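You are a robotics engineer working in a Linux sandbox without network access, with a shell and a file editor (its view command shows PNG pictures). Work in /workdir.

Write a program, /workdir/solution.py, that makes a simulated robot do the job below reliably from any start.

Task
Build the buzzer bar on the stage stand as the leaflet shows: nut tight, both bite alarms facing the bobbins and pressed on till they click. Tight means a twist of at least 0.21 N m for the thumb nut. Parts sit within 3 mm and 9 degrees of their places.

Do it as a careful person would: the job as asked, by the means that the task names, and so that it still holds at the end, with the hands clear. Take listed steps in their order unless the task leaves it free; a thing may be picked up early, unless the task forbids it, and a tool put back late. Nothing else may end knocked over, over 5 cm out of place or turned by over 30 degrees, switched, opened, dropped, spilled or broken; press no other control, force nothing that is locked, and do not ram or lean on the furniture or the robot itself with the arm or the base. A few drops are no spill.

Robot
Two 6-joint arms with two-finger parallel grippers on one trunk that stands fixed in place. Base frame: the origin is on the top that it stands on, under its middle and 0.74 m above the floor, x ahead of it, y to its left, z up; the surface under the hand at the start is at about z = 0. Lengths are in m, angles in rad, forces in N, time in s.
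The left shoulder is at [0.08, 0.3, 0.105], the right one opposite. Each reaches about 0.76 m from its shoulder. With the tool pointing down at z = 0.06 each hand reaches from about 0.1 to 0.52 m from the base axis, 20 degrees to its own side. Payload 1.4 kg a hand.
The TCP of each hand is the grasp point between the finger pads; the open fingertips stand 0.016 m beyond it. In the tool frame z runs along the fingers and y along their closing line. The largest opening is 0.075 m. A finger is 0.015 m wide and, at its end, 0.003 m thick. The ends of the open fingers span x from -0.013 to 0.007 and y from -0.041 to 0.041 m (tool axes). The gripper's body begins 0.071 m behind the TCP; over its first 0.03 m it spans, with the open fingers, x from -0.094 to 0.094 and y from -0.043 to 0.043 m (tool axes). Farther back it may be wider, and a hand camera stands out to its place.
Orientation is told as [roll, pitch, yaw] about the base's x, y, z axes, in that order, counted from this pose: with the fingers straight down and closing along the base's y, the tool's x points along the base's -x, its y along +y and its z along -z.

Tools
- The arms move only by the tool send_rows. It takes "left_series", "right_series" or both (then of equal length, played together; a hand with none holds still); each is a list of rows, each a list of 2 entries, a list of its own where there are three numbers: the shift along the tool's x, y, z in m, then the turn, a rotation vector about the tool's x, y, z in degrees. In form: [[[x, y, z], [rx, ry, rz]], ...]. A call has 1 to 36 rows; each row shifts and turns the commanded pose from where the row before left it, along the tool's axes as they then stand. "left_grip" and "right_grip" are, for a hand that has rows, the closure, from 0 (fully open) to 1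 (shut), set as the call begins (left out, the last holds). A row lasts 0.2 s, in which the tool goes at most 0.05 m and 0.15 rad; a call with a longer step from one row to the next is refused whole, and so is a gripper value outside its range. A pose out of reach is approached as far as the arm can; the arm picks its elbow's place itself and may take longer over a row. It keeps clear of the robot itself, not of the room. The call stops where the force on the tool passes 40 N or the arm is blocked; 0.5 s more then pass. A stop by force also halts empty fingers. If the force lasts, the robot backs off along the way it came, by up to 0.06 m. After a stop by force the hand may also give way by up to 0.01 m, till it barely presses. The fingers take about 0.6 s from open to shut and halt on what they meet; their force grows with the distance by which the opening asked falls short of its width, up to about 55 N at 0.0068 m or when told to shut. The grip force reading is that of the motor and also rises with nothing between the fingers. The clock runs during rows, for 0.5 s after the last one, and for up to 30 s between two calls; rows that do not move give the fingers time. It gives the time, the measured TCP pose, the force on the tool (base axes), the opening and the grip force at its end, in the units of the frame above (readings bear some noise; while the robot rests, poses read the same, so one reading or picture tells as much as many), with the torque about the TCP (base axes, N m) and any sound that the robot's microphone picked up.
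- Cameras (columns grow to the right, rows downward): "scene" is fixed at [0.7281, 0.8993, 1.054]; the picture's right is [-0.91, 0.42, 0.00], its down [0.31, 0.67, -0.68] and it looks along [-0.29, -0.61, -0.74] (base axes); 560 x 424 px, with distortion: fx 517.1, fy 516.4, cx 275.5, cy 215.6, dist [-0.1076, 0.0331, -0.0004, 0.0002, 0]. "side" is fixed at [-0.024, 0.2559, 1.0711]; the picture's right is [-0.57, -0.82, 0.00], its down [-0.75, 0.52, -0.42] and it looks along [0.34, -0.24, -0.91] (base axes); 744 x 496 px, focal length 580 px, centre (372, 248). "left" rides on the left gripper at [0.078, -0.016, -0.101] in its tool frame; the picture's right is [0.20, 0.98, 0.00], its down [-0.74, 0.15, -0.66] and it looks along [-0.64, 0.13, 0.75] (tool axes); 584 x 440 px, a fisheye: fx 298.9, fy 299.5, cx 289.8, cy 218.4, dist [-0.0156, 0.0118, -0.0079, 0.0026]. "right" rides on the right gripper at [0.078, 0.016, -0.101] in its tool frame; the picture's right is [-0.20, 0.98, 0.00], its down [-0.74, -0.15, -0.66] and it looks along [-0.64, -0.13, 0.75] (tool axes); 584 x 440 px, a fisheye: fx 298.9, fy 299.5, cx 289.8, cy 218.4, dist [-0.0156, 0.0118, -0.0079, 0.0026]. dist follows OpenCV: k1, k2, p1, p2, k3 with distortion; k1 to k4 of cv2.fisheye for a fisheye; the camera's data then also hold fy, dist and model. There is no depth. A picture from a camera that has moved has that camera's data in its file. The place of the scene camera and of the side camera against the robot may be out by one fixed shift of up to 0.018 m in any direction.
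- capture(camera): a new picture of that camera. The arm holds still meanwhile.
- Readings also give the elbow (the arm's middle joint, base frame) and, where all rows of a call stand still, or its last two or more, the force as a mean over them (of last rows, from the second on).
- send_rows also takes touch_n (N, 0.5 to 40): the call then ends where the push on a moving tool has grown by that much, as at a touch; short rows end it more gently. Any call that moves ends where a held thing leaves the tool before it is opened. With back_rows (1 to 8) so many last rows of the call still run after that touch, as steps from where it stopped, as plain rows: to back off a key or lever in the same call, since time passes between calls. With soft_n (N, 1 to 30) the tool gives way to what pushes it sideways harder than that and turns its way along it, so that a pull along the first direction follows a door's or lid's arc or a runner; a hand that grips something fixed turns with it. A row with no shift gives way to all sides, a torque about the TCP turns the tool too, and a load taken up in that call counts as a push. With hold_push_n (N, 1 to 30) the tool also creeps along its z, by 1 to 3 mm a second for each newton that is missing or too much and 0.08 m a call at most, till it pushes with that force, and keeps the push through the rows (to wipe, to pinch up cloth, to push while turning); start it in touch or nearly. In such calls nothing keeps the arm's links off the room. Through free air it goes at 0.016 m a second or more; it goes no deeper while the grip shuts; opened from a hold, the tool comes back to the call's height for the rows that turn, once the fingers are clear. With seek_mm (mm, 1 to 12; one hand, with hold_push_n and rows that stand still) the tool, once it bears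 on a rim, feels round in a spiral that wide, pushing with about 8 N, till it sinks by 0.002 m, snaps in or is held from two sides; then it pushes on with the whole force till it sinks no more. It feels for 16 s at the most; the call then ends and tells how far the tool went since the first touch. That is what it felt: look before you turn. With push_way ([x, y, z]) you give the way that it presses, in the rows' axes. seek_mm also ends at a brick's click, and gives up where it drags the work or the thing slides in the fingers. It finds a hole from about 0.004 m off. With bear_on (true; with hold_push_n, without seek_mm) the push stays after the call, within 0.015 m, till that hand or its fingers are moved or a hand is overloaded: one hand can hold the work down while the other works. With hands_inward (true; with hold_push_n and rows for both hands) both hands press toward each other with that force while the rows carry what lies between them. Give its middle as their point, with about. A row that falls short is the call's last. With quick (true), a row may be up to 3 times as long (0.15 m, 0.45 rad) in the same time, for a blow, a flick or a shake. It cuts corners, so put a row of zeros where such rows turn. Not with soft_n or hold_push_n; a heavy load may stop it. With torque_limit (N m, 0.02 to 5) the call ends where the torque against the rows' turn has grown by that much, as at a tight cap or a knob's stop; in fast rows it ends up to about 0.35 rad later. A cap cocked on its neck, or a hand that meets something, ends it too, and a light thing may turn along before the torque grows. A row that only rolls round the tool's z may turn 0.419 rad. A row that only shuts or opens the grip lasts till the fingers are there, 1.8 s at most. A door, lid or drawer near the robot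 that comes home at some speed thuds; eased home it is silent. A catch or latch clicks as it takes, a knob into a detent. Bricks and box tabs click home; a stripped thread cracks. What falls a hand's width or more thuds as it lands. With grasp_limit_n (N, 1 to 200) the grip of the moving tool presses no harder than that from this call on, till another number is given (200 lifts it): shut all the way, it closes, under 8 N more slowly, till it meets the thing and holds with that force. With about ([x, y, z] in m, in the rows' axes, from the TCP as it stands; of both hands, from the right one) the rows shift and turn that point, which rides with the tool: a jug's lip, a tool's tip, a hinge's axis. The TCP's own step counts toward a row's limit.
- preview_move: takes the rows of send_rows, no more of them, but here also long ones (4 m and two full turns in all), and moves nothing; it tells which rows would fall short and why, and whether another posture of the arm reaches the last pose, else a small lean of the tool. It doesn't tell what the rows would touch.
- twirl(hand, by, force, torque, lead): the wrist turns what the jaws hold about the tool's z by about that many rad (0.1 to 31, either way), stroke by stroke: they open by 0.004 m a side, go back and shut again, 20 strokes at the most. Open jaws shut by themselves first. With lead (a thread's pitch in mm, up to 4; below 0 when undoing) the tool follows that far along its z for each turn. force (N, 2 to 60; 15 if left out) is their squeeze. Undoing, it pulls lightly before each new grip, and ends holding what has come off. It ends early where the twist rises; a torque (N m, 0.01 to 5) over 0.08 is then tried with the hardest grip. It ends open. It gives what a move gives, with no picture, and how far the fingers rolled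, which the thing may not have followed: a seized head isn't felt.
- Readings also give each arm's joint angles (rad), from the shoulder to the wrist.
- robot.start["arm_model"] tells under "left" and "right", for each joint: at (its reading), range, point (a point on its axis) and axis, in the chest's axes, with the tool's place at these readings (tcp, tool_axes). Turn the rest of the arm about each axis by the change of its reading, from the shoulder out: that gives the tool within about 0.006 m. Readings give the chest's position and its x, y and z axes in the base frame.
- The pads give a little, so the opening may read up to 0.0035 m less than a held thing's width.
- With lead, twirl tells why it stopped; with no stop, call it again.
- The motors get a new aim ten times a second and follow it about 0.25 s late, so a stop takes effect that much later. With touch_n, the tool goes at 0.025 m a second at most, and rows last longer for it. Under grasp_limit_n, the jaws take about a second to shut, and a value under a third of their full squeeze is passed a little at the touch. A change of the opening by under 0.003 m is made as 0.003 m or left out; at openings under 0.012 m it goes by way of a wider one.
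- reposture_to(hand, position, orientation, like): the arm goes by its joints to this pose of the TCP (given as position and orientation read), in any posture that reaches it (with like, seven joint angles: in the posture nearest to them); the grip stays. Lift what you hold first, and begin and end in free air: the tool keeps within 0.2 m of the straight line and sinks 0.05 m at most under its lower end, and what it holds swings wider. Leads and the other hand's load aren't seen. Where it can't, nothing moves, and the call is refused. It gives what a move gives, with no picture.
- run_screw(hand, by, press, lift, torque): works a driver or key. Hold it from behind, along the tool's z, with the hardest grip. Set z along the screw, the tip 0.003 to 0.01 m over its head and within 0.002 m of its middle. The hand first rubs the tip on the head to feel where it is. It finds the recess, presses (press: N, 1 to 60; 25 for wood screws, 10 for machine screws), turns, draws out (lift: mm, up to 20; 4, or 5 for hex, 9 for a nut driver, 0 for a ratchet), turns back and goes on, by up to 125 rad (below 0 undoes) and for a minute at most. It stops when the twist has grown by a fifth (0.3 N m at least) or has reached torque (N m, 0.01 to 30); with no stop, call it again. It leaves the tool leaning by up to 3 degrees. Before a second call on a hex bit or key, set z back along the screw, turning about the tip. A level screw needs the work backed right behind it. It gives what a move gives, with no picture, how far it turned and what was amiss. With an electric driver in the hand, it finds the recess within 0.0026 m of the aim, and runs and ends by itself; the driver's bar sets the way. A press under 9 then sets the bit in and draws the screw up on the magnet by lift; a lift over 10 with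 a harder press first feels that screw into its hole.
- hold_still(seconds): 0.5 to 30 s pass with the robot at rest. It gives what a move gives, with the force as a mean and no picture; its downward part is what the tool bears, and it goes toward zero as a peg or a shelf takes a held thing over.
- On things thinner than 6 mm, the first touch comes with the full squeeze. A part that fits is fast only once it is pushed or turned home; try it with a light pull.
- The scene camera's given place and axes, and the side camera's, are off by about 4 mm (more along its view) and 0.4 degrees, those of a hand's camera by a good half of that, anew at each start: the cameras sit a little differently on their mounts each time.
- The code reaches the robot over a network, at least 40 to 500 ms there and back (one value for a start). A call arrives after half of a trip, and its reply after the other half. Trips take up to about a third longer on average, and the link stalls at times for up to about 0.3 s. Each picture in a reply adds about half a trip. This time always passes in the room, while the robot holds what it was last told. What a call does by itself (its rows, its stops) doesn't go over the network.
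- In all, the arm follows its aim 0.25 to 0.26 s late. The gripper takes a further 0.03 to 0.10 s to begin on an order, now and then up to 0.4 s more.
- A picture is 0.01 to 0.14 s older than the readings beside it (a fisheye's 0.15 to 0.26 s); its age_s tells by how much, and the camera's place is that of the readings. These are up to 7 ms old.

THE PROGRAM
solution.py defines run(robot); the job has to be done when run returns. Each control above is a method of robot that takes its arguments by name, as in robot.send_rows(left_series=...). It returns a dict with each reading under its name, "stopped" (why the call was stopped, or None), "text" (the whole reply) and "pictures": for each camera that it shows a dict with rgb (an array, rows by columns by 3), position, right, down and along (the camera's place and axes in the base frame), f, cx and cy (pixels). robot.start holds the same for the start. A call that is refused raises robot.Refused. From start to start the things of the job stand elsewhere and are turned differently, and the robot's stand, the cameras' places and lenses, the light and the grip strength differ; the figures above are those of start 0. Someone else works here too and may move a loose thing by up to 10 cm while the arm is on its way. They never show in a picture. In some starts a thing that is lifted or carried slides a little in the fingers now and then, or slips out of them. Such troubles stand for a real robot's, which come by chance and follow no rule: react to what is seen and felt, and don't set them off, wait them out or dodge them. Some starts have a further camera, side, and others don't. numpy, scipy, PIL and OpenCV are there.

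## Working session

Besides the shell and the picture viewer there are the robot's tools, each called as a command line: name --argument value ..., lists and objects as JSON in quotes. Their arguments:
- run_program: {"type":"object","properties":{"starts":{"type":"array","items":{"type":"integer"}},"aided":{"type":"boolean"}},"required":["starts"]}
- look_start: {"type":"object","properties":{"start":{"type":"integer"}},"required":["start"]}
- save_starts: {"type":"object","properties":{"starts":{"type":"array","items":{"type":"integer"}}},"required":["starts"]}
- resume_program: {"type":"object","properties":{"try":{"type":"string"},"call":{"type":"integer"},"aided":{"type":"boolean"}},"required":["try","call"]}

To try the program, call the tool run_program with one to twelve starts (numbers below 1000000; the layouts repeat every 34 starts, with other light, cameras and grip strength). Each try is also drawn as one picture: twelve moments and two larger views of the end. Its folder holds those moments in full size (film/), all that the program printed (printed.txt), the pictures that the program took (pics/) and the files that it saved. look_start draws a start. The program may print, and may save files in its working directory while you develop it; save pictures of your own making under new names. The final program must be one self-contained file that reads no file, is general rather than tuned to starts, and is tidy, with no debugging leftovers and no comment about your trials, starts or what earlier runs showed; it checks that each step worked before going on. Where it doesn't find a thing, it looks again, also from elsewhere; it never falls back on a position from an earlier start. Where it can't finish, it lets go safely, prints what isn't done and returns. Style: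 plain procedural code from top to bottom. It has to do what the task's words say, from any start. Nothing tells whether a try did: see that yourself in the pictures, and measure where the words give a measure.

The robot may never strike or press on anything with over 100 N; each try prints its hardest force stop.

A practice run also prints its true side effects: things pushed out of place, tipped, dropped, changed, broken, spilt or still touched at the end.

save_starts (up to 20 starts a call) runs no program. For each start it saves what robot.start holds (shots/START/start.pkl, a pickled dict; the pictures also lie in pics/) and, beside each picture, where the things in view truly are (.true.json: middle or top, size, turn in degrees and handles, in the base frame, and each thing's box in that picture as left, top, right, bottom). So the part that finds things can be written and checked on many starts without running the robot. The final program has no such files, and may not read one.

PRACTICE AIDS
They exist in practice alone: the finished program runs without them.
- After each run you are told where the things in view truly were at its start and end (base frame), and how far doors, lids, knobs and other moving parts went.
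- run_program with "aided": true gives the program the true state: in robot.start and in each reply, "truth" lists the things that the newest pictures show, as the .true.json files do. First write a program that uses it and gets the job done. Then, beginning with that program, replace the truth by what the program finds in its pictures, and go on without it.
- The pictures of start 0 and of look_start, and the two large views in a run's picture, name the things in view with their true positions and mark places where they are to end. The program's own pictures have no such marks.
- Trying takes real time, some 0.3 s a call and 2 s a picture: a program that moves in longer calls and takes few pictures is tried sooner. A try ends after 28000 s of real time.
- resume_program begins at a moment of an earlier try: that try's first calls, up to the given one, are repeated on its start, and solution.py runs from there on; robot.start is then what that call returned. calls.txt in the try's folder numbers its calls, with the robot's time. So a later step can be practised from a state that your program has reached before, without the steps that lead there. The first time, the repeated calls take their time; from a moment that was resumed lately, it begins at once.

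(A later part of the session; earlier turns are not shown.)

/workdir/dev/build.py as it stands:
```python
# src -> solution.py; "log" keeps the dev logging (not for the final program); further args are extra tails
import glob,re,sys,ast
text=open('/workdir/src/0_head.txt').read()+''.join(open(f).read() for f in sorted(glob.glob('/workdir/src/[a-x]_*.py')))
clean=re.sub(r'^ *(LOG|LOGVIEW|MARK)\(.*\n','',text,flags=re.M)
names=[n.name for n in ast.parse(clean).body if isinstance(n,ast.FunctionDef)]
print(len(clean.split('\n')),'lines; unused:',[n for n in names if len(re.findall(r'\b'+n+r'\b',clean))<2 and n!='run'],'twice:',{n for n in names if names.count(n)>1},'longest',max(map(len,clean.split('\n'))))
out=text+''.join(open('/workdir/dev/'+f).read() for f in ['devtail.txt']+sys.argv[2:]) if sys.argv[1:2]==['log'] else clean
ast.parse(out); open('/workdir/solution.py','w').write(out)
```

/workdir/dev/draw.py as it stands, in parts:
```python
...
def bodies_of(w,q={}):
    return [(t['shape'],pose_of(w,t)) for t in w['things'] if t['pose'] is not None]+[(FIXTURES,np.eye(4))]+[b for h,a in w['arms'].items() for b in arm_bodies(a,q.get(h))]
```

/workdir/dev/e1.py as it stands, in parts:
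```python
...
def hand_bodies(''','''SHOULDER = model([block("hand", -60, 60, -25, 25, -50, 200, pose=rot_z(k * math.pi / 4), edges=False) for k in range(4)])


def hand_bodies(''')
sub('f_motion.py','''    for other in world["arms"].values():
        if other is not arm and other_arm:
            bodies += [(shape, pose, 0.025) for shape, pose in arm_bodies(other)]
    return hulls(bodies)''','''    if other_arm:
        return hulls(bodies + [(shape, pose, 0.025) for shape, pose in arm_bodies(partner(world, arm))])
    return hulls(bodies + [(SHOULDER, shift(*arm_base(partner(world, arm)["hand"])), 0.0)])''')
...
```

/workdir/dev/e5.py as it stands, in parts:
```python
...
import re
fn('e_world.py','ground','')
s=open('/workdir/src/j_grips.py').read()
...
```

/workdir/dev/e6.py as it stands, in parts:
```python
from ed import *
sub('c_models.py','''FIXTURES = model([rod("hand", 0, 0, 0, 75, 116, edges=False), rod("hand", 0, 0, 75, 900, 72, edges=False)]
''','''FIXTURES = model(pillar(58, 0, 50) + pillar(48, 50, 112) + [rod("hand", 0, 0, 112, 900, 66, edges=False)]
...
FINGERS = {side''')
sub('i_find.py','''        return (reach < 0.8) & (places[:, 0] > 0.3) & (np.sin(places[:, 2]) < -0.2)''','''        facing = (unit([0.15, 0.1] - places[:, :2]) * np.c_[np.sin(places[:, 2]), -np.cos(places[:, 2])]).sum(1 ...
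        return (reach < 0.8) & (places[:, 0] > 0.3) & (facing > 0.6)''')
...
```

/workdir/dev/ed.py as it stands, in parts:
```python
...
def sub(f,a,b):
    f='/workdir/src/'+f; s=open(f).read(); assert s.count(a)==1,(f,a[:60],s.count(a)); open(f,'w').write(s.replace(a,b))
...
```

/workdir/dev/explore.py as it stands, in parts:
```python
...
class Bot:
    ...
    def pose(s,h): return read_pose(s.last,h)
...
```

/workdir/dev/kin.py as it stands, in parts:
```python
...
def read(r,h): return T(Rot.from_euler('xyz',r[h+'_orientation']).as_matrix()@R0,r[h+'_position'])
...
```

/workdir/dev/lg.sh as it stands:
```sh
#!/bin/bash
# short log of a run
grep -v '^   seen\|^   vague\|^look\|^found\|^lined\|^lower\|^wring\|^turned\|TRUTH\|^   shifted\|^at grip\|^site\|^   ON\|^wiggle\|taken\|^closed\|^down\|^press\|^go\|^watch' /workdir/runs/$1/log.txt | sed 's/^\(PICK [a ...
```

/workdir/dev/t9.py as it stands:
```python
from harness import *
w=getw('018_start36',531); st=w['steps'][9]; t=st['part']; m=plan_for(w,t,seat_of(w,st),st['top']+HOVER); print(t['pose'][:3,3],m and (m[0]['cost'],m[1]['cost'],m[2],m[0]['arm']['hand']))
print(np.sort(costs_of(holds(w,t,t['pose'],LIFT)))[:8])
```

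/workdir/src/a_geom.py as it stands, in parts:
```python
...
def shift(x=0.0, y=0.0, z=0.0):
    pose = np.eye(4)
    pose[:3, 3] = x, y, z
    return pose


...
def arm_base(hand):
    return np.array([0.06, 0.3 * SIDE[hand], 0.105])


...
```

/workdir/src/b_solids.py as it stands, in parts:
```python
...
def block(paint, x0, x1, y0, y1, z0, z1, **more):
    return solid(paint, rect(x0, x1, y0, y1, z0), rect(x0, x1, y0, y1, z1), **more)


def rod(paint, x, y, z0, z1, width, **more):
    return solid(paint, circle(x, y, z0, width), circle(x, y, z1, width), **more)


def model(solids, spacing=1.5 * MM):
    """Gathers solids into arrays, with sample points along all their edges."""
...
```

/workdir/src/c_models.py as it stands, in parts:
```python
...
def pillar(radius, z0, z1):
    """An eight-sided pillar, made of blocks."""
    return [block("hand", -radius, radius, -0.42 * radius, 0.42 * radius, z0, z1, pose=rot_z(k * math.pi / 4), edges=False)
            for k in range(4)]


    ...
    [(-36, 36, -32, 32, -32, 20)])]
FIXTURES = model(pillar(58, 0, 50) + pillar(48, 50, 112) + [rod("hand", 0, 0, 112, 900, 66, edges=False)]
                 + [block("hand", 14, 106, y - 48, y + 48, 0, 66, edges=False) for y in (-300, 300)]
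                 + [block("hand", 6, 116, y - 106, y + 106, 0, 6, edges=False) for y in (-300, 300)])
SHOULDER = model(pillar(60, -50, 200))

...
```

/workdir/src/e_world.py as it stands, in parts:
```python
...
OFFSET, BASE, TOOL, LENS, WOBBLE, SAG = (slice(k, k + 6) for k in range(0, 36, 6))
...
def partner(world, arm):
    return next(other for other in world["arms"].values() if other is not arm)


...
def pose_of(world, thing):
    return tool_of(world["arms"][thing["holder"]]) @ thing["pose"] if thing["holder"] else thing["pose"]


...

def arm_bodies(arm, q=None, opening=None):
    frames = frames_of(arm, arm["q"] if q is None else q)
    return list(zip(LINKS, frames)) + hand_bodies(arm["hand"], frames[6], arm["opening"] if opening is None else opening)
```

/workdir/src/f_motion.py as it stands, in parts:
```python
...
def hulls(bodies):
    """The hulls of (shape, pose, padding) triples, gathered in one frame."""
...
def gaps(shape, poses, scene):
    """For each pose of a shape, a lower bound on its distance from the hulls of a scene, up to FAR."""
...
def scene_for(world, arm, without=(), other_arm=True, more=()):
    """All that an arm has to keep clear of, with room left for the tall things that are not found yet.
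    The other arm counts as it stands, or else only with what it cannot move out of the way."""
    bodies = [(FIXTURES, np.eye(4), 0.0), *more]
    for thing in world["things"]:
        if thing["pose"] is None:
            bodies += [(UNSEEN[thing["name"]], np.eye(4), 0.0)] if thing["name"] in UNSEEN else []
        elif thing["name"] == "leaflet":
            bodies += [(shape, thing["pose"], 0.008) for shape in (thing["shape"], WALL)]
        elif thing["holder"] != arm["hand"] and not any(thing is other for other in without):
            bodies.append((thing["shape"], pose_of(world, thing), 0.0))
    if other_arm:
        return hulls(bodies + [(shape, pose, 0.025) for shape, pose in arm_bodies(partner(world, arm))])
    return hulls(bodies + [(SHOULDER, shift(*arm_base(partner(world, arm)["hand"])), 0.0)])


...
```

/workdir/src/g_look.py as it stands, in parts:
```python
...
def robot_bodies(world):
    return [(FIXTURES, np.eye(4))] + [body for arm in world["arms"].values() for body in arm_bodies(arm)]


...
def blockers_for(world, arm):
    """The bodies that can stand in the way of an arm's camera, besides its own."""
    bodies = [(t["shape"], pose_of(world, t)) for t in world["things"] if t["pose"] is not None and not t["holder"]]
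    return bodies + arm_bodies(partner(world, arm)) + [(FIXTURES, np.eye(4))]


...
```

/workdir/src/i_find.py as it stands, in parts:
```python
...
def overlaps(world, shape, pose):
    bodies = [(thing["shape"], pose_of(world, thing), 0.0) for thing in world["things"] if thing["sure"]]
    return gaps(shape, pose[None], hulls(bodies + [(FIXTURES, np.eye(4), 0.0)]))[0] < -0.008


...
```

```bash
cd /workdir/dev; grep -n "FIXTURES" ../src/*.py | cut -c1-150; cat > e7.py <<'E'
from ed import *
import re
s=open('/workdir/src/c_models.py').read()
a=s.index('FIXTURES = model('); b=s.index('SHOULDER = model(')
open('/workdir/src/c_models.py','w').write(s[:a]+'''TRUNK = model(pillar(55, 0, 48) + pillar(46, 48, 112) + [rod("hand", 0, 0, 112, 900, 60, edges=False)])
MOUNT = model([block("hand", -46, 46, -48, 48, 0, 66, edges=False), block("hand", -54, 56, -106, 106, 0, 6, edges=False)])
'''+s[b:])
sub('c_models.py','pillar(60, -50, 200)','pillar(60, 55, 305)')
sub('e_world.py','''def arm_bodies(''','''def mount_of(arm):
    """The place on the table under an arm's shoulder."""
    return shift(*arm_base(arm["hand"])[:2] + arm["error"][BASE][:2])


def fixtures(world):
    """The arms' mounts, and the trunk that stands between them."""
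    drift = np.mean([arm["error"][BASE][:2] for arm in world["arms"].values()], axis=0)
    return [(TRUNK, shift(*drift))] + [(MOUNT, mount_of(arm)) for arm in world["arms"].values()]


def arm_bodies(''')
sub('f_motion.py','bodies = [(FIXTURES, np.eye(4), 0.0), *more]','bodies = [(shape, pose, 0.0) for shape, pose in fixtures(world)] + list(more)')
sub('f_motion.py','shift(*arm_base(partner(world, arm)["hand"]))','mount_of(partner(world, arm))')
sub('g_look.py','return [(FIXTURES, np.eye(4))] + [body','return fixtures(world) + [body')
sub('g_look.py','+ [(FIXTURES, np.eye(4))]','+ fixtures(world)')
sub('i_find.py','''    bodies = [(thing["shape"], pose_of(world, thing), 0.0) for thing in world["things"] if thing["sure"]]
    return gaps(shape, pose[None], hulls(bodies + [(FIXTURES, np.eye(4), 0.0)]))[0] < -0.008''','''    bodies = [(thing["shape"], pose_of(world, thing)) for thing in world["things"] if thing["sure"]] + fixtures(world)
    return gaps(shape, pose[None], hulls([(*body, 0.0) for body in bodies]))[0] < -0.008''')
E
python3 e7.py; sed -i 's/+\[(FIXTURES,np.eye(4))\]/+fixtures(w)/' draw.py; OMP_NUM_THREADS=1 timeout 300 python3 t9.py; python3 build.py log; cat > sv.py <<'E'
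# what each run's own log says, in a line
import sys,glob,re
for f in sorted(sum((glob.glob(f'/workdir/runs/{r}*/log.txt') for r in sys.argv[1:]),[])):
    L=open(f).read(); c=L.count
    print(f.split('/')[3],'picks',c('\nPICK'),'puts',c('\nPUT'),'fits',c('\nFIT'),'lined',c('MARK lined'),'notthere',c('not there'),'lost',re.findall('LOST (.*)',L),'noplan',c('no plan'),'noroute',c('t None\n'),'halts',[h[:40] for h in re.findall(r'HALT (?:stopped in row \d+ \(\w+ hand\): )?(.*)',L) if 'torque' not in h and 'held thing' not in h],'wiggles',c('wiggle'),'looks',c('\nlook'),'ready',re.findall(r'MARK step bar \d+ (\S+)',L),'twist',max(map(float,re.findall(r'wring \S+ \S+ (\S+)',L)),default=0),'snaps',c('snap'))
E
python3 sv.py 018
```

```text
../src/c_models.py:106:FIXTURES = model(pillar(58, 0, 50) + pillar(48, 50, 112) + [rod("hand", 0, 0, 112, 900, 66, edges=False)]
../src/f_motion.py:52:    bodies = [(FIXTURES, np.eye(4), 0.0), *more]
../src/g_look.py:9:    return [(FIXTURES, np.eye(4))] + [body for arm in world["arms"].values() for body in arm_bodies(arm)]
../src/g_look.py:46:    return bodies + arm_bodies(partner(world, arm)) + [(FIXTURES, np.eye(4))]
../src/i_find.py:166:    return gaps(shape, pose[None], hulls(bodies + [(FIXTURES, np.eye(4), 0.0)]))[0] < -0.008
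[ 0.066  0.043 -0.   ] (np.float64(0.1750016242575918), np.float64(0.3888236780101755), True, 'left')
[0.137 0.179 0.24  0.375 0.378 0.391 0.403 0.452]
2306 lines; unused: [] twice: set() longest 143
018_start18 picks 21 puts 7 fits 12 lined 10 notthere 2 lost ['nut', 'red alarm'] noplan 1 noroute 0 halts [] wiggles 0 looks 156 ready ['60.200'] twist 0.51 snaps 2
018_start36 picks 15 puts 6 fits 9 lined 10 notthere 0 lost [] noplan 14 noroute 3 halts [] wiggles 8 looks 153 ready ['102.500'] twist 0.509 snaps 2
018_start39 picks 0 puts 0 fits 0 lined 0 notthere 0 lost [] noplan 0 noroute 0 halts [] wiggles 0 looks 43 ready [] twist 0 snaps 0
018_start67 picks 18 puts 6 fits 11 lined 10 notthere 1 lost ['ears'] noplan 0 noroute 0 halts [] wiggles 0 looks 141 ready ['105.400'] twist 0.501 snaps 2
```

run_program --starts '[107,104,103,105,106,108,109,134]'

```text
start 107: the program ran to its end; ended at 1147 s after 550 calls; force stops 0; side effects: none; picture: runs/019_start107/film.png
truly, at the start (base frame, m): buzzer bar middle [0.197, 0.106, 0.022], turned -63.0 degrees; bobbin arm middle [0.168, 0.302, 0.014], turned -134.0 degrees; snag ears middle [0.253, 0.383, 0.06], turned -166.0 degrees; red bobbin middle [0.177, 0.469, 0.014], turned -34.0 degrees; bobbin arm middle [0.475, 0.094, 0.014], turned 87.0 degrees; snag ears middle [0.386, 0.124, 0.06], turned 128.0 degrees; blue bobbin middle [0.415, 0.258, 0.014], turned 128.0 degrees; thumb nut middle [0.448, 0.39, 0.006], turned 74.0 degrees; red bite alarm middle [0.202, 0.522, 0.016], turned 118.0 degrees; blue bite alarm middle [0.389, 0.21, 0.016], turned -124.0 degrees; leaflet middle [0.659, 0.2, 0.133], turned -92.0 degrees; peg block middle [0.34, 0.54, 0.012], turned -90.0 degrees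; peg block middle [0.34, -0.04, 0.012], turned -90.0 degrees
truly, at the end (base frame, m): buzzer bar middle [0.305, 0.25, 0.084], turned -90.0 degrees; bobbin arm middle [0.263, 0.334, 0.09], turned -89.0 degrees; snag ears middle [0.299, 0.335, 0.145], turned -89.0 degrees; red bobbin middle [0.232, 0.333, 0.096], turned -53.0 degrees; bobbin arm middle [0.263, 0.164, 0.09], turned -89.0 degrees; snag ears middle [0.298, 0.165, 0.145], turned -90.0 degrees; blue bobbin middle [0.232, 0.164, 0.096], turned 68.0 degrees; thumb nut middle [0.32, 0.25, 0.082], turned 59.0 degrees; red bite alarm middle [0.293, 0.335, 0.136], turned 90.0 degrees; blue bite alarm middle [0.288, 0.165, 0.136], turned -91.0 degrees; peg block middle [0.34, -0.04, 0.012], turned -90.0 degrees; peg block middle [0.34, 0.54, 0.012], turned -90.0 degrees
The buzzer bar is built.

start 104: the program ran to its end; ended at 307 s after 178 calls; force stops 0; side effects: none; picture: runs/019_start104/film.png
truly, at the start (base frame, m): buzzer bar middle [0.232, 0.079, 0.022], turned -79.0 degrees; bobbin arm middle [0.604, 0.492, 0.014], turned 4.0 degrees; snag ears middle [0.446, 0.186, 0.06], turned 152.0 degrees; red bobbin middle [0.186, 0.344, 0.014], turned -126.0 degrees; bobbin arm middle [0.516, 0.104, 0.014], turned -16.0 degrees; snag ears middle [0.123, 0.202, 0.06], turned 143.0 degrees; blue bobbin middle [0.083, 0.049, 0.014], turned -87.0 degrees; thumb nut middle [0.263, -0.109, 0.006], turned 25.0 degrees; red bite alarm middle [0.317, 0.329, 0.016], turned 55.0 degrees; blue bite alarm middle [0.225, -0.117, 0.016], turned 35.0 degrees; peg block middle [0.552, 0.354, 0.012], turned -135.0 degrees; peg block middle [0.141, -0.057, 0.012], turned -135.0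 degrees; leaflet middle [0.553, -0.088, 0.133], turned -138.0 degrees
truly, at the end (base frame, m): buzzer bar middle [0.321, 0.175, 0.084], turned -135.0 degrees; bobbin arm middle [0.604, 0.492, 0.014], turned 4.0 degrees; snag ears middle [0.446, 0.186, 0.06], turned 152.0 degrees; red bobbin middle [0.146, 0.382, 0.014], turned -130.0 degrees; bobbin arm middle [0.516, 0.104, 0.014], turned -16.0 degrees; snag ears middle [0.123, 0.202, 0.06], turned 143.0 degrees; blue bobbin middle [0.083, 0.049, 0.014], turned -87.0 degrees; thumb nut middle [0.109, 0.383, 0.015], turned -27.0 degrees; red bite alarm middle [0.389, 0.402, 0.044], turned 33.0 degrees; blue bite alarm middle [0.225, -0.117, 0.016], turned 35.0 degrees; peg block middle [0.141, -0.057, 0.012], turned -135.0 degrees; leaflet middle [0.553, -0.088, 0.133], turned -138.0 degrees; peg block middle [0.552, 0.354, 0.012], turned -135.0 degrees
Not done: nut; arm; arm; ears; ears; red alarm; blue alarm; red bobbin; blue bobbin

start 103: the program ran to its end; ended at 948 s after 464 calls; force stops 0; side effects: none; picture: runs/019_start103/film.png
truly, at the start (base frame, m): buzzer bar middle [0.254, 0.027, 0.022], turned -50.0 degrees; bobbin arm middle [0.104, 0.12, 0.014], turned -116.0 degrees; snag ears middle [0.526, 0.221, 0.06], turned -100.0 degrees; red bobbin middle [0.302, 0.367, 0.014], turned 26.0 degrees; bobbin arm middle [0.433, -0.064, 0.014], turned -50.0 degrees; snag ears middle [0.498, -0.208, 0.06], turned -90.0 degrees; blue bobbin middle [0.202, -0.141, 0.014], turned -6.0 degrees; thumb nut middle [0.504, 0.015, 0.006], turned -162.0 degrees; red bite alarm middle [0.395, 0.075, 0.017], turned 23.0 degrees; blue bite alarm middle [0.22, -0.197, 0.016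], turned 24.0 degrees; peg block middle [0.39, -0.29, 0.012], turned -90.0 degrees; peg block middle [0.39, 0.29, 0.012], turned -90.0 degrees; leaflet middle [0.661, -0.079, 0.133], turned -86.0 degrees
truly, at the end (base frame, m): buzzer bar middle [0.355, 0.0, 0.084], turned -90.0 degrees; bobbin arm middle [0.313, 0.084, 0.09], turned -90.0 degrees; snag ears middle [0.349, 0.084, 0.145], turned -90.0 degrees; red bobbin middle [0.282, 0.084, 0.097], turned -69.0 degrees; bobbin arm middle [0.313, -0.086, 0.09], turned -89.0 degrees; snag ears middle [0.348, -0.085, 0.145], turned -90.0 degrees; blue bobbin middle [0.282, -0.086, 0.096], turned -108.0 degrees; thumb nut middle [0.37, 0.0, 0.082], turned -133.0 degrees; red bite alarm middle [0.338, 0.085, 0.136], turned -92.0 degrees; blue bite alarm middle [0.338, -0.085, 0.136], turned -91.0 degrees; peg block middle [0.39, -0.29, 0.012], turned -90.0 degrees; peg block middle [0.39, 0.29, 0.012], turned -90.0 degrees
The buzzer bar is built.

start 105: the program ran to its end; ended at 1212 s after 529 calls; force stops 0; side effects: none; picture: runs/019_start105/film.png
truly, at the start (base frame, m): buzzer bar middle [0.323, 0.147, 0.022], turned 49.0 degrees; bobbin arm middle [0.387, 0.326, 0.014], turned -19.0 degrees; snag ears middle [0.465, 0.243, 0.06], turned -7.0 degrees; red bobbin middle [0.416, 0.042, 0.014], turned 17.0 degrees; bobbin arm middle [0.255, -0.141, 0.014], turned -155.0 degrees; snag ears middle [0.081, -0.044, 0.06], turned -57.0 degrees; blue bobbin middle [0.303, -0.089, 0.014], turned -163.0 degrees; thumb nut middle [0.237, 0.242, 0.006], turned -97.0 degrees; red bite alarm middle [0.585, 0.084, 0.016], turned -147.0 degrees; blue bite alarm middle [0.234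, 0.005, 0.017], turned -92.0 degrees; leaflet middle [0.543, -0.237, 0.133], turned -136.0 degrees; peg block middle [0.141, -0.198, 0.012], turned -135.0 degrees; peg block middle [0.623, 0.13, 0.012], turned -144.0 degrees
truly, at the end (base frame, m): buzzer bar middle [0.322, 0.033, 0.084], turned -139.0 degrees; bobbin arm middle [0.358, 0.121, 0.089], turned -139.0 degrees; snag ears middle [0.442, 0.24, 0.06], turned 40.0 degrees; red bobbin middle [0.416, 0.042, 0.014], turned 17.0 degrees; bobbin arm middle [0.176, -0.025, 0.014], turned -143.0 degrees; snag ears middle [0.081, -0.044, 0.06], turned -57.0 degrees; blue bobbin middle [0.303, -0.089, 0.014], turned -163.0 degrees; thumb nut middle [0.332, 0.021, 0.082], turned 145.0 degrees; red bite alarm middle [0.305, 0.396, 0.044], turned 24.0 degrees; blue bite alarm middle [0.234, 0.005, 0.017], turned -92.0 degrees; peg block middle [0.141, -0.198, 0.012], turned -135.0 degrees; leaflet middle [0.543, -0.237, 0.133], turned -136.0 degrees
Not done: arm; ears; ears; red alarm; blue alarm; red bobbin; blue bobbin

start 106: the program ran to its end; ended at 1023 s after 558 calls; force stops 0; side effects: none; picture: runs/019_start106/film.png
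truly, at the start (base frame, m): buzzer bar middle [0.195, -0.164, 0.022], turned -6.0 degrees; bobbin arm middle [0.39, 0.058, 0.014], turned -14.0 degrees; snag ears middle [0.236, 0.195, 0.06], turned -58.0 degrees; red bobbin middle [0.383, -0.211, 0.014], turned -163.0 degrees; bobbin arm middle [0.455, -0.049, 0.014], turned 19.0 degrees; snag ears middle [0.248, -0.325, 0.06], turned 104.0 degrees; blue bobbin middle [0.318, -0.378, 0.014], turned -78.0 degrees; thumb nut middle [0.527, -0.098, 0.006], turned -153.0 degrees; red bite alarm middle [0.377, 0.277, 0.016], turned 71.0 degrees; blue bite alarm middle [0.409, -0.38, 0.026], turned -166.0 degrees; peg block middle [0.405, -0.335, 0.012], turned -100.0 degrees; peg block middle [0.39, 0.19, 0.012], turned -90.0 degrees; leaflet middle [0.695, -0.056, 0.133], turned -94.0 degrees
truly, at the end (base frame, m): buzzer bar middle [0.355, -0.1, 0.084], turned -90.0 degrees; bobbin arm middle [0.313, -0.014, 0.09], turned -91.0 degrees; snag ears middle [0.348, -0.015, 0.145], turned -92.0 degrees; red bobbin middle [0.283, -0.014, 0.096], turned -125.0 degrees; bobbin arm middle [0.312, -0.184, 0.09], turned -91.0 degrees; snag ears middle [0.348, -0.185, 0.145], turned -91.0 degrees; blue bobbin middle [0.282, -0.183, 0.096], turned -23.0 degrees; thumb nut middle [0.37, -0.1, 0.082], turned 169.0 degrees; red bite alarm middle [0.338, -0.015, 0.136], turned -89.0 degrees; blue bite alarm middle [0.337, -0.185, 0.136], turned -91.0 degrees; peg block middle [0.39, 0.19, 0.012], turned -90.0 degrees; peg block middle [0.405, -0.335, 0.012], turned -100.0 degrees
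The buzzer bar is built.

start 108: the program ran to its end; ended at 898 s after 483 calls; force stops 0; side effects: none; picture: runs/019_start108/film.png
truly, at the start (base frame, m): buzzer bar middle [0.372, 0.249, 0.022], turned 48.0 degrees; bobbin arm middle [0.222, 0.167, 0.014], turned 143.0 degrees; snag ears middle [0.519, 0.162, 0.06], turned -101.0 degrees; red bobbin middle [0.493, 0.364, 0.014], turned -135.0 degrees; bobbin arm middle [0.447, 0.097, 0.014], turned -76.0 degrees; snag ears middle [0.089, 0.084, 0.06], turned 106.0 degrees; blue bobbin middle [0.322, 0.062, 0.014], turned 138.0 degrees; thumb nut middle [0.391, -0.05, 0.006], turned -128.0 degrees; red bite alarm middle [0.602, 0.204, 0.016], turned -146.0 degrees; blue bite alarm middle [0.141, 0.181, 0.016], turned 139.0 degrees; peg block middle [0.212, -0.057, 0.012], turned -135.0 degrees; peg block middle [0.622, 0.354, 0.012], turned -135.0 degrees; leaflet middle [0.577, -0.11, 0.133], turned -141.0 degrees
truly, at the end (base frame, m): buzzer bar middle [0.392, 0.173, 0.084], turned -135.0 degrees; bobbin arm middle [0.302, 0.142, 0.09], turned -134.0 degrees; snag ears middle [0.447, 0.237, 0.145], turned -137.0 degrees; red bobbin middle [0.402, 0.286, 0.096], turned -163.0 degrees; bobbin arm middle [0.423, 0.264, 0.09], turned -137.0 degrees; snag ears middle [0.328, 0.118, 0.145], turned -134.0 degrees; blue bobbin middle [0.279, 0.163, 0.096], turned 164.0 degrees; thumb nut middle [0.403, 0.163, 0.082], turned -121.0 degrees; red bite alarm middle [0.44, 0.245, 0.136], turned -135.0 degrees; blue bite alarm middle [0.32, 0.125, 0.136], turned -135.0 degrees; peg block middle [0.212, -0.057, 0.012], turned -135.0 degrees; leaflet middle [0.577, -0.11,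 0.133], turned -141.0 degrees
The buzzer bar is built.

start 109: the program ran to its end; ended at 1385 s after 869 calls; force stops 0; side effects: none; picture: runs/019_start109/film.png
truly, at the start (base frame, m): buzzer bar middle [0.271, 0.318, 0.022], turned -98.0 degrees; bobbin arm middle [0.507, 0.055, 0.014], turned 159.0 degrees; snag ears middle [0.414, 0.022, 0.06], turned 159.0 degrees; red bobbin middle [0.629, 0.385, 0.014], turned 176.0 degrees; bobbin arm middle [0.086, 0.158, 0.014], turned 34.0 degrees; snag ears middle [0.25, -0.291, 0.06], turned -58.0 degrees; blue bobbin middle [0.411, 0.248, 0.014], turned 166.0 degrees; thumb nut middle [0.405, -0.104, 0.006], turned -154.0 degrees; red bite alarm middle [0.601, 0.198, 0.016], turned -5.0 degrees; blue bite alarm middle [0.011, -0.134, 0.016], turned 96.0 degrees; peg block middle [0.552, 0.283, 0.012], turned -135.0 degrees; leaflet middle [0.567, -0.175, 0.133], turned -134.0 degrees; peg block middle [0.096, -0.135, 0.012], turned -136.0 degrees
truly, at the end (base frame, m): buzzer bar middle [0.322, 0.103, 0.084], turned -137.0 degrees; bobbin arm middle [0.356, 0.192, 0.09], turned -138.0 degrees; snag ears middle [0.38, 0.166, 0.145], turned -137.0 degrees; red bobbin middle [0.335, 0.215, 0.096], turned 116.0 degrees; bobbin arm middle [0.23, 0.075, 0.09], turned -133.0 degrees; snag ears middle [0.256, 0.05, 0.145], turned -135.0 degrees; blue bobbin middle [0.207, 0.096, 0.096], turned 149.0 degrees; thumb nut middle [0.332, 0.092, 0.082], turned -159.0 degrees; red bite alarm middle [0.372, 0.173, 0.136], turned -138.0 degrees; blue bite alarm middle [0.248, 0.058, 0.136], turned -137.0 degrees; peg block middle [0.096, -0.135, 0.012], turned -136.0 degrees; leaflet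 middle [0.567, -0.175, 0.133], turned -134.0 degrees; peg block middle [0.552, 0.283, 0.012], turned -135.0 degrees
The buzzer bar is built.

start 134: the program ran to its end; ended at 726 s after 329 calls; force stops 0; side effects: bz arm blue is still touched; picture: runs/019_start134/film.png
truly, at the start (base frame, m): buzzer bar middle [0.44, 0.326, 0.022], turned 144.0 degrees; bobbin arm middle [0.309, 0.495, 0.014], turned 140.0 degrees; snag ears middle [0.491, 0.474, 0.06], turned -27.0 degrees; red bobbin middle [0.162, 0.322, 0.014], turned -104.0 degrees; bobbin arm middle [0.297, 0.147, 0.014], turned -107.0 degrees; snag ears middle [0.24, 0.04, 0.06], turned -129.0 degrees; blue bobbin middle [0.368, 0.049, 0.014], turned 64.0 degrees; thumb nut middle [0.59, 0.214, 0.006], turned -179.0 degrees; red bite alarm middle [0.655, 0.411, 0.017], turned 84.0 degrees; blue bite alarm middle [0.221, 0.242, 0.016], turned 167.0 degrees; peg block middle [0.177, -0.021, 0.012], turned -135.0 degrees; leaflet middle [0.528, -0.072, 0.133], turned -128.0 degrees
truly, at the end (base frame, m): buzzer bar middle [0.357, 0.209, 0.084], turned -135.0 degrees; bobbin arm middle [0.387, 0.299, 0.089], turned -135.0 degrees; snag ears middle [0.491, 0.474, 0.06], turned -27.0 degrees; red bobbin middle [0.162, 0.322, 0.014], turned -104.0 degrees; bobbin arm middle [0.251, 0.257, 0.256], turned -112.0 degrees; snag ears middle [0.24, 0.04, 0.06], turned -129.0 degrees; blue bobbin middle [0.406, 0.412, 0.014], turned 121.0 degrees; thumb nut middle [0.368, 0.198, 0.082], turned 175.0 degrees; red bite alarm middle [0.655, 0.411, 0.017], turned 84.0 degrees; blue bite alarm middle [0.119, -0.102, 0.044], turned -70.0 degrees; peg block middle [0.177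, -0.021, 0.012], turned -135.0 degrees; leaflet middle [0.528, -0.072, 0.133], turned -128.0 degrees
Not done: arm; ears; ears; red alarm; blue alarm; red bobbin; blue bobbin
```

```bash
cd /workdir; python3 dev/sv.py 019; echo ==107; grep "red alarm" runs/019_start107/log.txt | grep -v "^   \(seen\|vague\)" | cut -c1-130; echo ==104; dev/lg.sh 019_start104 130 | tail -n 16 | head -9; echo ==105; dev/lg.sh 019_start105 | sed -n '/MARK step arm/,$p' | grep -v "^hint" | head -50; echo ==134;  dev/lg.sh 019_start134 130| tail -n 22
```

```text
019_start103 picks 14 puts 4 fits 11 lined 10 notthere 0 lost [] noplan 0 noroute 0 halts [] wiggles 0 looks 117 ready ['102.200'] twist 0.474 snaps 2
019_start104 picks 3 puts 1 fits 2 lined 2 notthere 0 lost [] noplan 0 noroute 0 halts [] wiggles 1 looks 68 ready ['87.900'] twist 0 snaps 0
019_start105 picks 6 puts 1 fits 4 lined 6 notthere 1 lost [] noplan 0 noroute 0 halts [] wiggles 16 looks 195 ready ['474.000'] twist 0.528 snaps 0
019_start106 picks 17 puts 6 fits 11 lined 12 notthere 0 lost ['ears', 'red bobbin'] noplan 0 noroute 1 halts [] wiggles 24 looks 145 ready ['93.200'] twist 0.53 snaps 2
019_start107 picks 20 puts 9 fits 10 lined 10 notthere 1 lost ['red alarm'] noplan 0 noroute 0 halts [] wiggles 0 looks 151 ready ['148.000'] twist 0.557 snaps 2
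019_start108 picks 15 puts 4 fits 11 lined 11 notthere 0 lost [] noplan 0 noroute 0 halts [] wiggles 0 looks 124 ready ['69.700'] twist 0.538 snaps 2
019_start109 picks 15 puts 5 fits 10 lined 11 notthere 0 lost ['arm'] noplan 0 noroute 0 halts [] wiggles 8 looks 167 ready ['123.100'] twist 0.403 snaps 2
019_start134 picks 14 puts 13 fits 6 lined 3 notthere 2 lost ['blue alarm', 'nut', 'arm', 'arm'] noplan 1 noroute 0 halts ['None ["row 1 (row 1: the arm can\'t take '] wiggles 0 looks 95 ready ['205.100'] twist 0.59 snaps 0
==107
hint red alarm [ 0.172  0.497 -2.722] [1. 0. 0.] 1.049 {sha=0.67 agr=0.47 col=0.54 see=1.00 len=234 step=4.0}
found red alarm [0.176 0.522 2.113] [0.    0.988 0.156] 2.380 {sha=0.71 agr=0.93 col=0.71 see=1.00 len=636 step=0.6}
MARK step red alarm 328 705.600 look 88
PICK red alarm left 0.070 0.063 0.000 [ 0.     0.003  0.039  0.922  0.922 -1.367] [0.206 0.54  0.019]
PUT red alarm [ 0.188 -0.027  0.013]
PICK red alarm right 0.057 0.063 0.000 [ 0.     0.002  0.042  1.872 -1.872  0.59 ] [ 0.211 -0.06   0.02 ]
PUT red alarm [ 0.243 -0.069  0.   ]
LOST red alarm
hint red alarm [ 0.192 -0.202  2.57 ] [ 0.     0.993 -0.122] 1.213 {sha=0.60 agr=0.88 col=0.27 see=0.61 len=340 step=3.1}
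found red alarm [ 0.186 -0.208 -2.058] [1. 0. 0.] 2.668 {sha=0.88 agr=0.93 col=0.92 see=0.93 len=474 step=0.6}
PICK red alarm left 0.118 0.049 0.000 [ 0.005  0.     0.032 -0.    -2.409 -0.   ] [ 0.201 -0.181  0.026]
   shifted red alarm {sha=0.67 agr=0.44 col=0.00 see=1.00 len=571 step=4.6}
PUT red alarm [0.289 0.086 0.   ]
PICK red alarm left 0.065 0.063 0.000 [-0.    -0.001  0.055 -1.948  1.948  0.486] [0.285 0.085 0.055]
FIT red alarm 0.246
SEATED red alarm True [ 0.016 -0.037 -0.044] [-0.038  0.182 -0.107]
SEATED red alarm True [-0.569 -0.294  0.267] [ 0.592  0.118 -0.147]
==104
hint ears [0.125 0.202 2.321] [0. 0. 1.] 1.275 {sha=0.92 agr=0.73 col=0.00 see=0.49 len=270 step=1.5}
hint bar [ 0.185  0.065 -1.349] [0. 0. 1.] 1.066 {sha=0.68 agr=0.83 col=0.00 see=0.80 len=1093 step=1.1}
PICK red alarm left 0.203 [0.308 0.321 0.02 ]
PUT red alarm [0.38  0.396 0.   ]
MARK step bar 47 87.900 look 20
PICK bar left 0.085 [0.188 0.064 0.017]
FIT bar 0.332
MARK lined 67 119.800 look 27
SEATED bar True [-0.033  0.037  1.141] [ 4.739 -0.681 -0.086]
==105
MARK step arm 317 820.900 look 119
PICK arm left 0.058 [0.383 0.319 0.019]
FIT arm 0.302
MARK lined 343 872.300 look 128
MARK lined 363 897.100 look 132
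MARK lined 379 916.600 look 136
SEATED arm True [-0.039  0.068  0.779] [ 3.847  3.359 -0.736]
MARK step arm 393 935.800 look 138
PICK arm right 0.075 [ 0.296 -0.137  0.018]
FIT arm 0.367
MARK lined 450 1059.700 look 162
SEATED arm False [ 0. -0. -0.] [0. 0. 0.]
MARK FAILED 527 1204.900 look 196
END cpu 319.277
==134
HEARD 256 thud
HALT stopped in row 5 (left hand): the held thing left the tool; the commanded pose is now the measured one [] [1.0, -0.4, 0.8]
LOST arm
PICK arm left 0.139 [0.327 0.396 0.022]
pick: not there [-0.001  0.002  0.01   0.161 -0.051 -0.027]
PICK arm left 0.051 [0.331 0.394 0.018]
FIT arm 1.061
MARK lined 283 644.700 look 83
SEATED arm True [-0.041  0.029  0.228] [ 4.323  0.361 -0.211]
MARK step arm 294 658.400 look 84
PICK arm left 0.109 [0.12  0.069 0.018]
FIT arm 0.299
HALT stopped in row 4 (left hand): the held thing left the tool; the commanded pose is now the measured one [] [0.5, -0.5, 0.5]
LOST arm
hint arm [ 0.176  0.056 -2.921] [0. 0. 1.] 1.299 {sha=0.47 agr=0.70 col=0.00 see=1.00 len=420 step=1.1}
hint arm [ 0.18   0.055 -2.931] [0. 0. 1.] 1.000 {sha=0.49 agr=0.42 col=0.00 see=0.95 len=479 step=1.6}
hint arm [ 0.18   0.055 -2.849] [0. 0. 1.] 0.966 {sha=0.46 agr=0.70 col=0.00 see=0.66 len=460 step=2.0}
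PICK arm left 0.127 [0.168 0.086 0.02 ]
      5 PUT arm None
MARK FAILED 327 720.000 look 96
      3 PUT arm None
END cpu 86.980
```

```bash
cd /workdir; ls; wc -l src/*; ls dev; ls -d */ | head -50
```

```text
dev
pics
runs
shots
solution.py
src
start0
      6 src/0_head.txt
      0 src/__pycache__
    146 src/a_geom.py
    162 src/b_solids.py
    148 src/c_models.py
    253 src/d_edges.py
    170 src/e_world.py
    208 src/f_motion.py
    143 src/g_look.py
     54 src/h_track.py
    338 src/i_find.py
    176 src/j_grips.py
     19 src/k_steps.py
    473 src/l_work.py
     39 src/m_run.py
   2335 total
__pycache__
accept.pkl
accept.py
aid.py
ba.pkl
ba.py
bias.pkl
bias.py
build.py
cl.py
core.py
cu.py
data.py
det1.pkl
det1.py
det2.py
det3.py
det4.py
det5.py
det6.py
det7.py
devtail.txt
draw.py
dry.py
e1.py
e2.py
e3.py
e4.py
e5.py
e6.py
e7.py
ed.py
err.py
err2.py
err3.py
explore.py
fake.py
fing.py
fit1.py
hand0.py
harness.py
jt.py
kin.py
lg.sh
mot.py
ov.py
plan1.py
plan2.py
replay.py
shapes.py
stats.pkl
stats.py
sv.py
t1.py
t2.py
t3.py
t4.py
t5.py
t6.py
t7.py
t8.py
t9.py
top.py
top2.py
tune_arm.py
view.py
why.py
dev/
pics/
runs/
shots/
src/
start0/wc: src/__pycache__: Is a directory
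```

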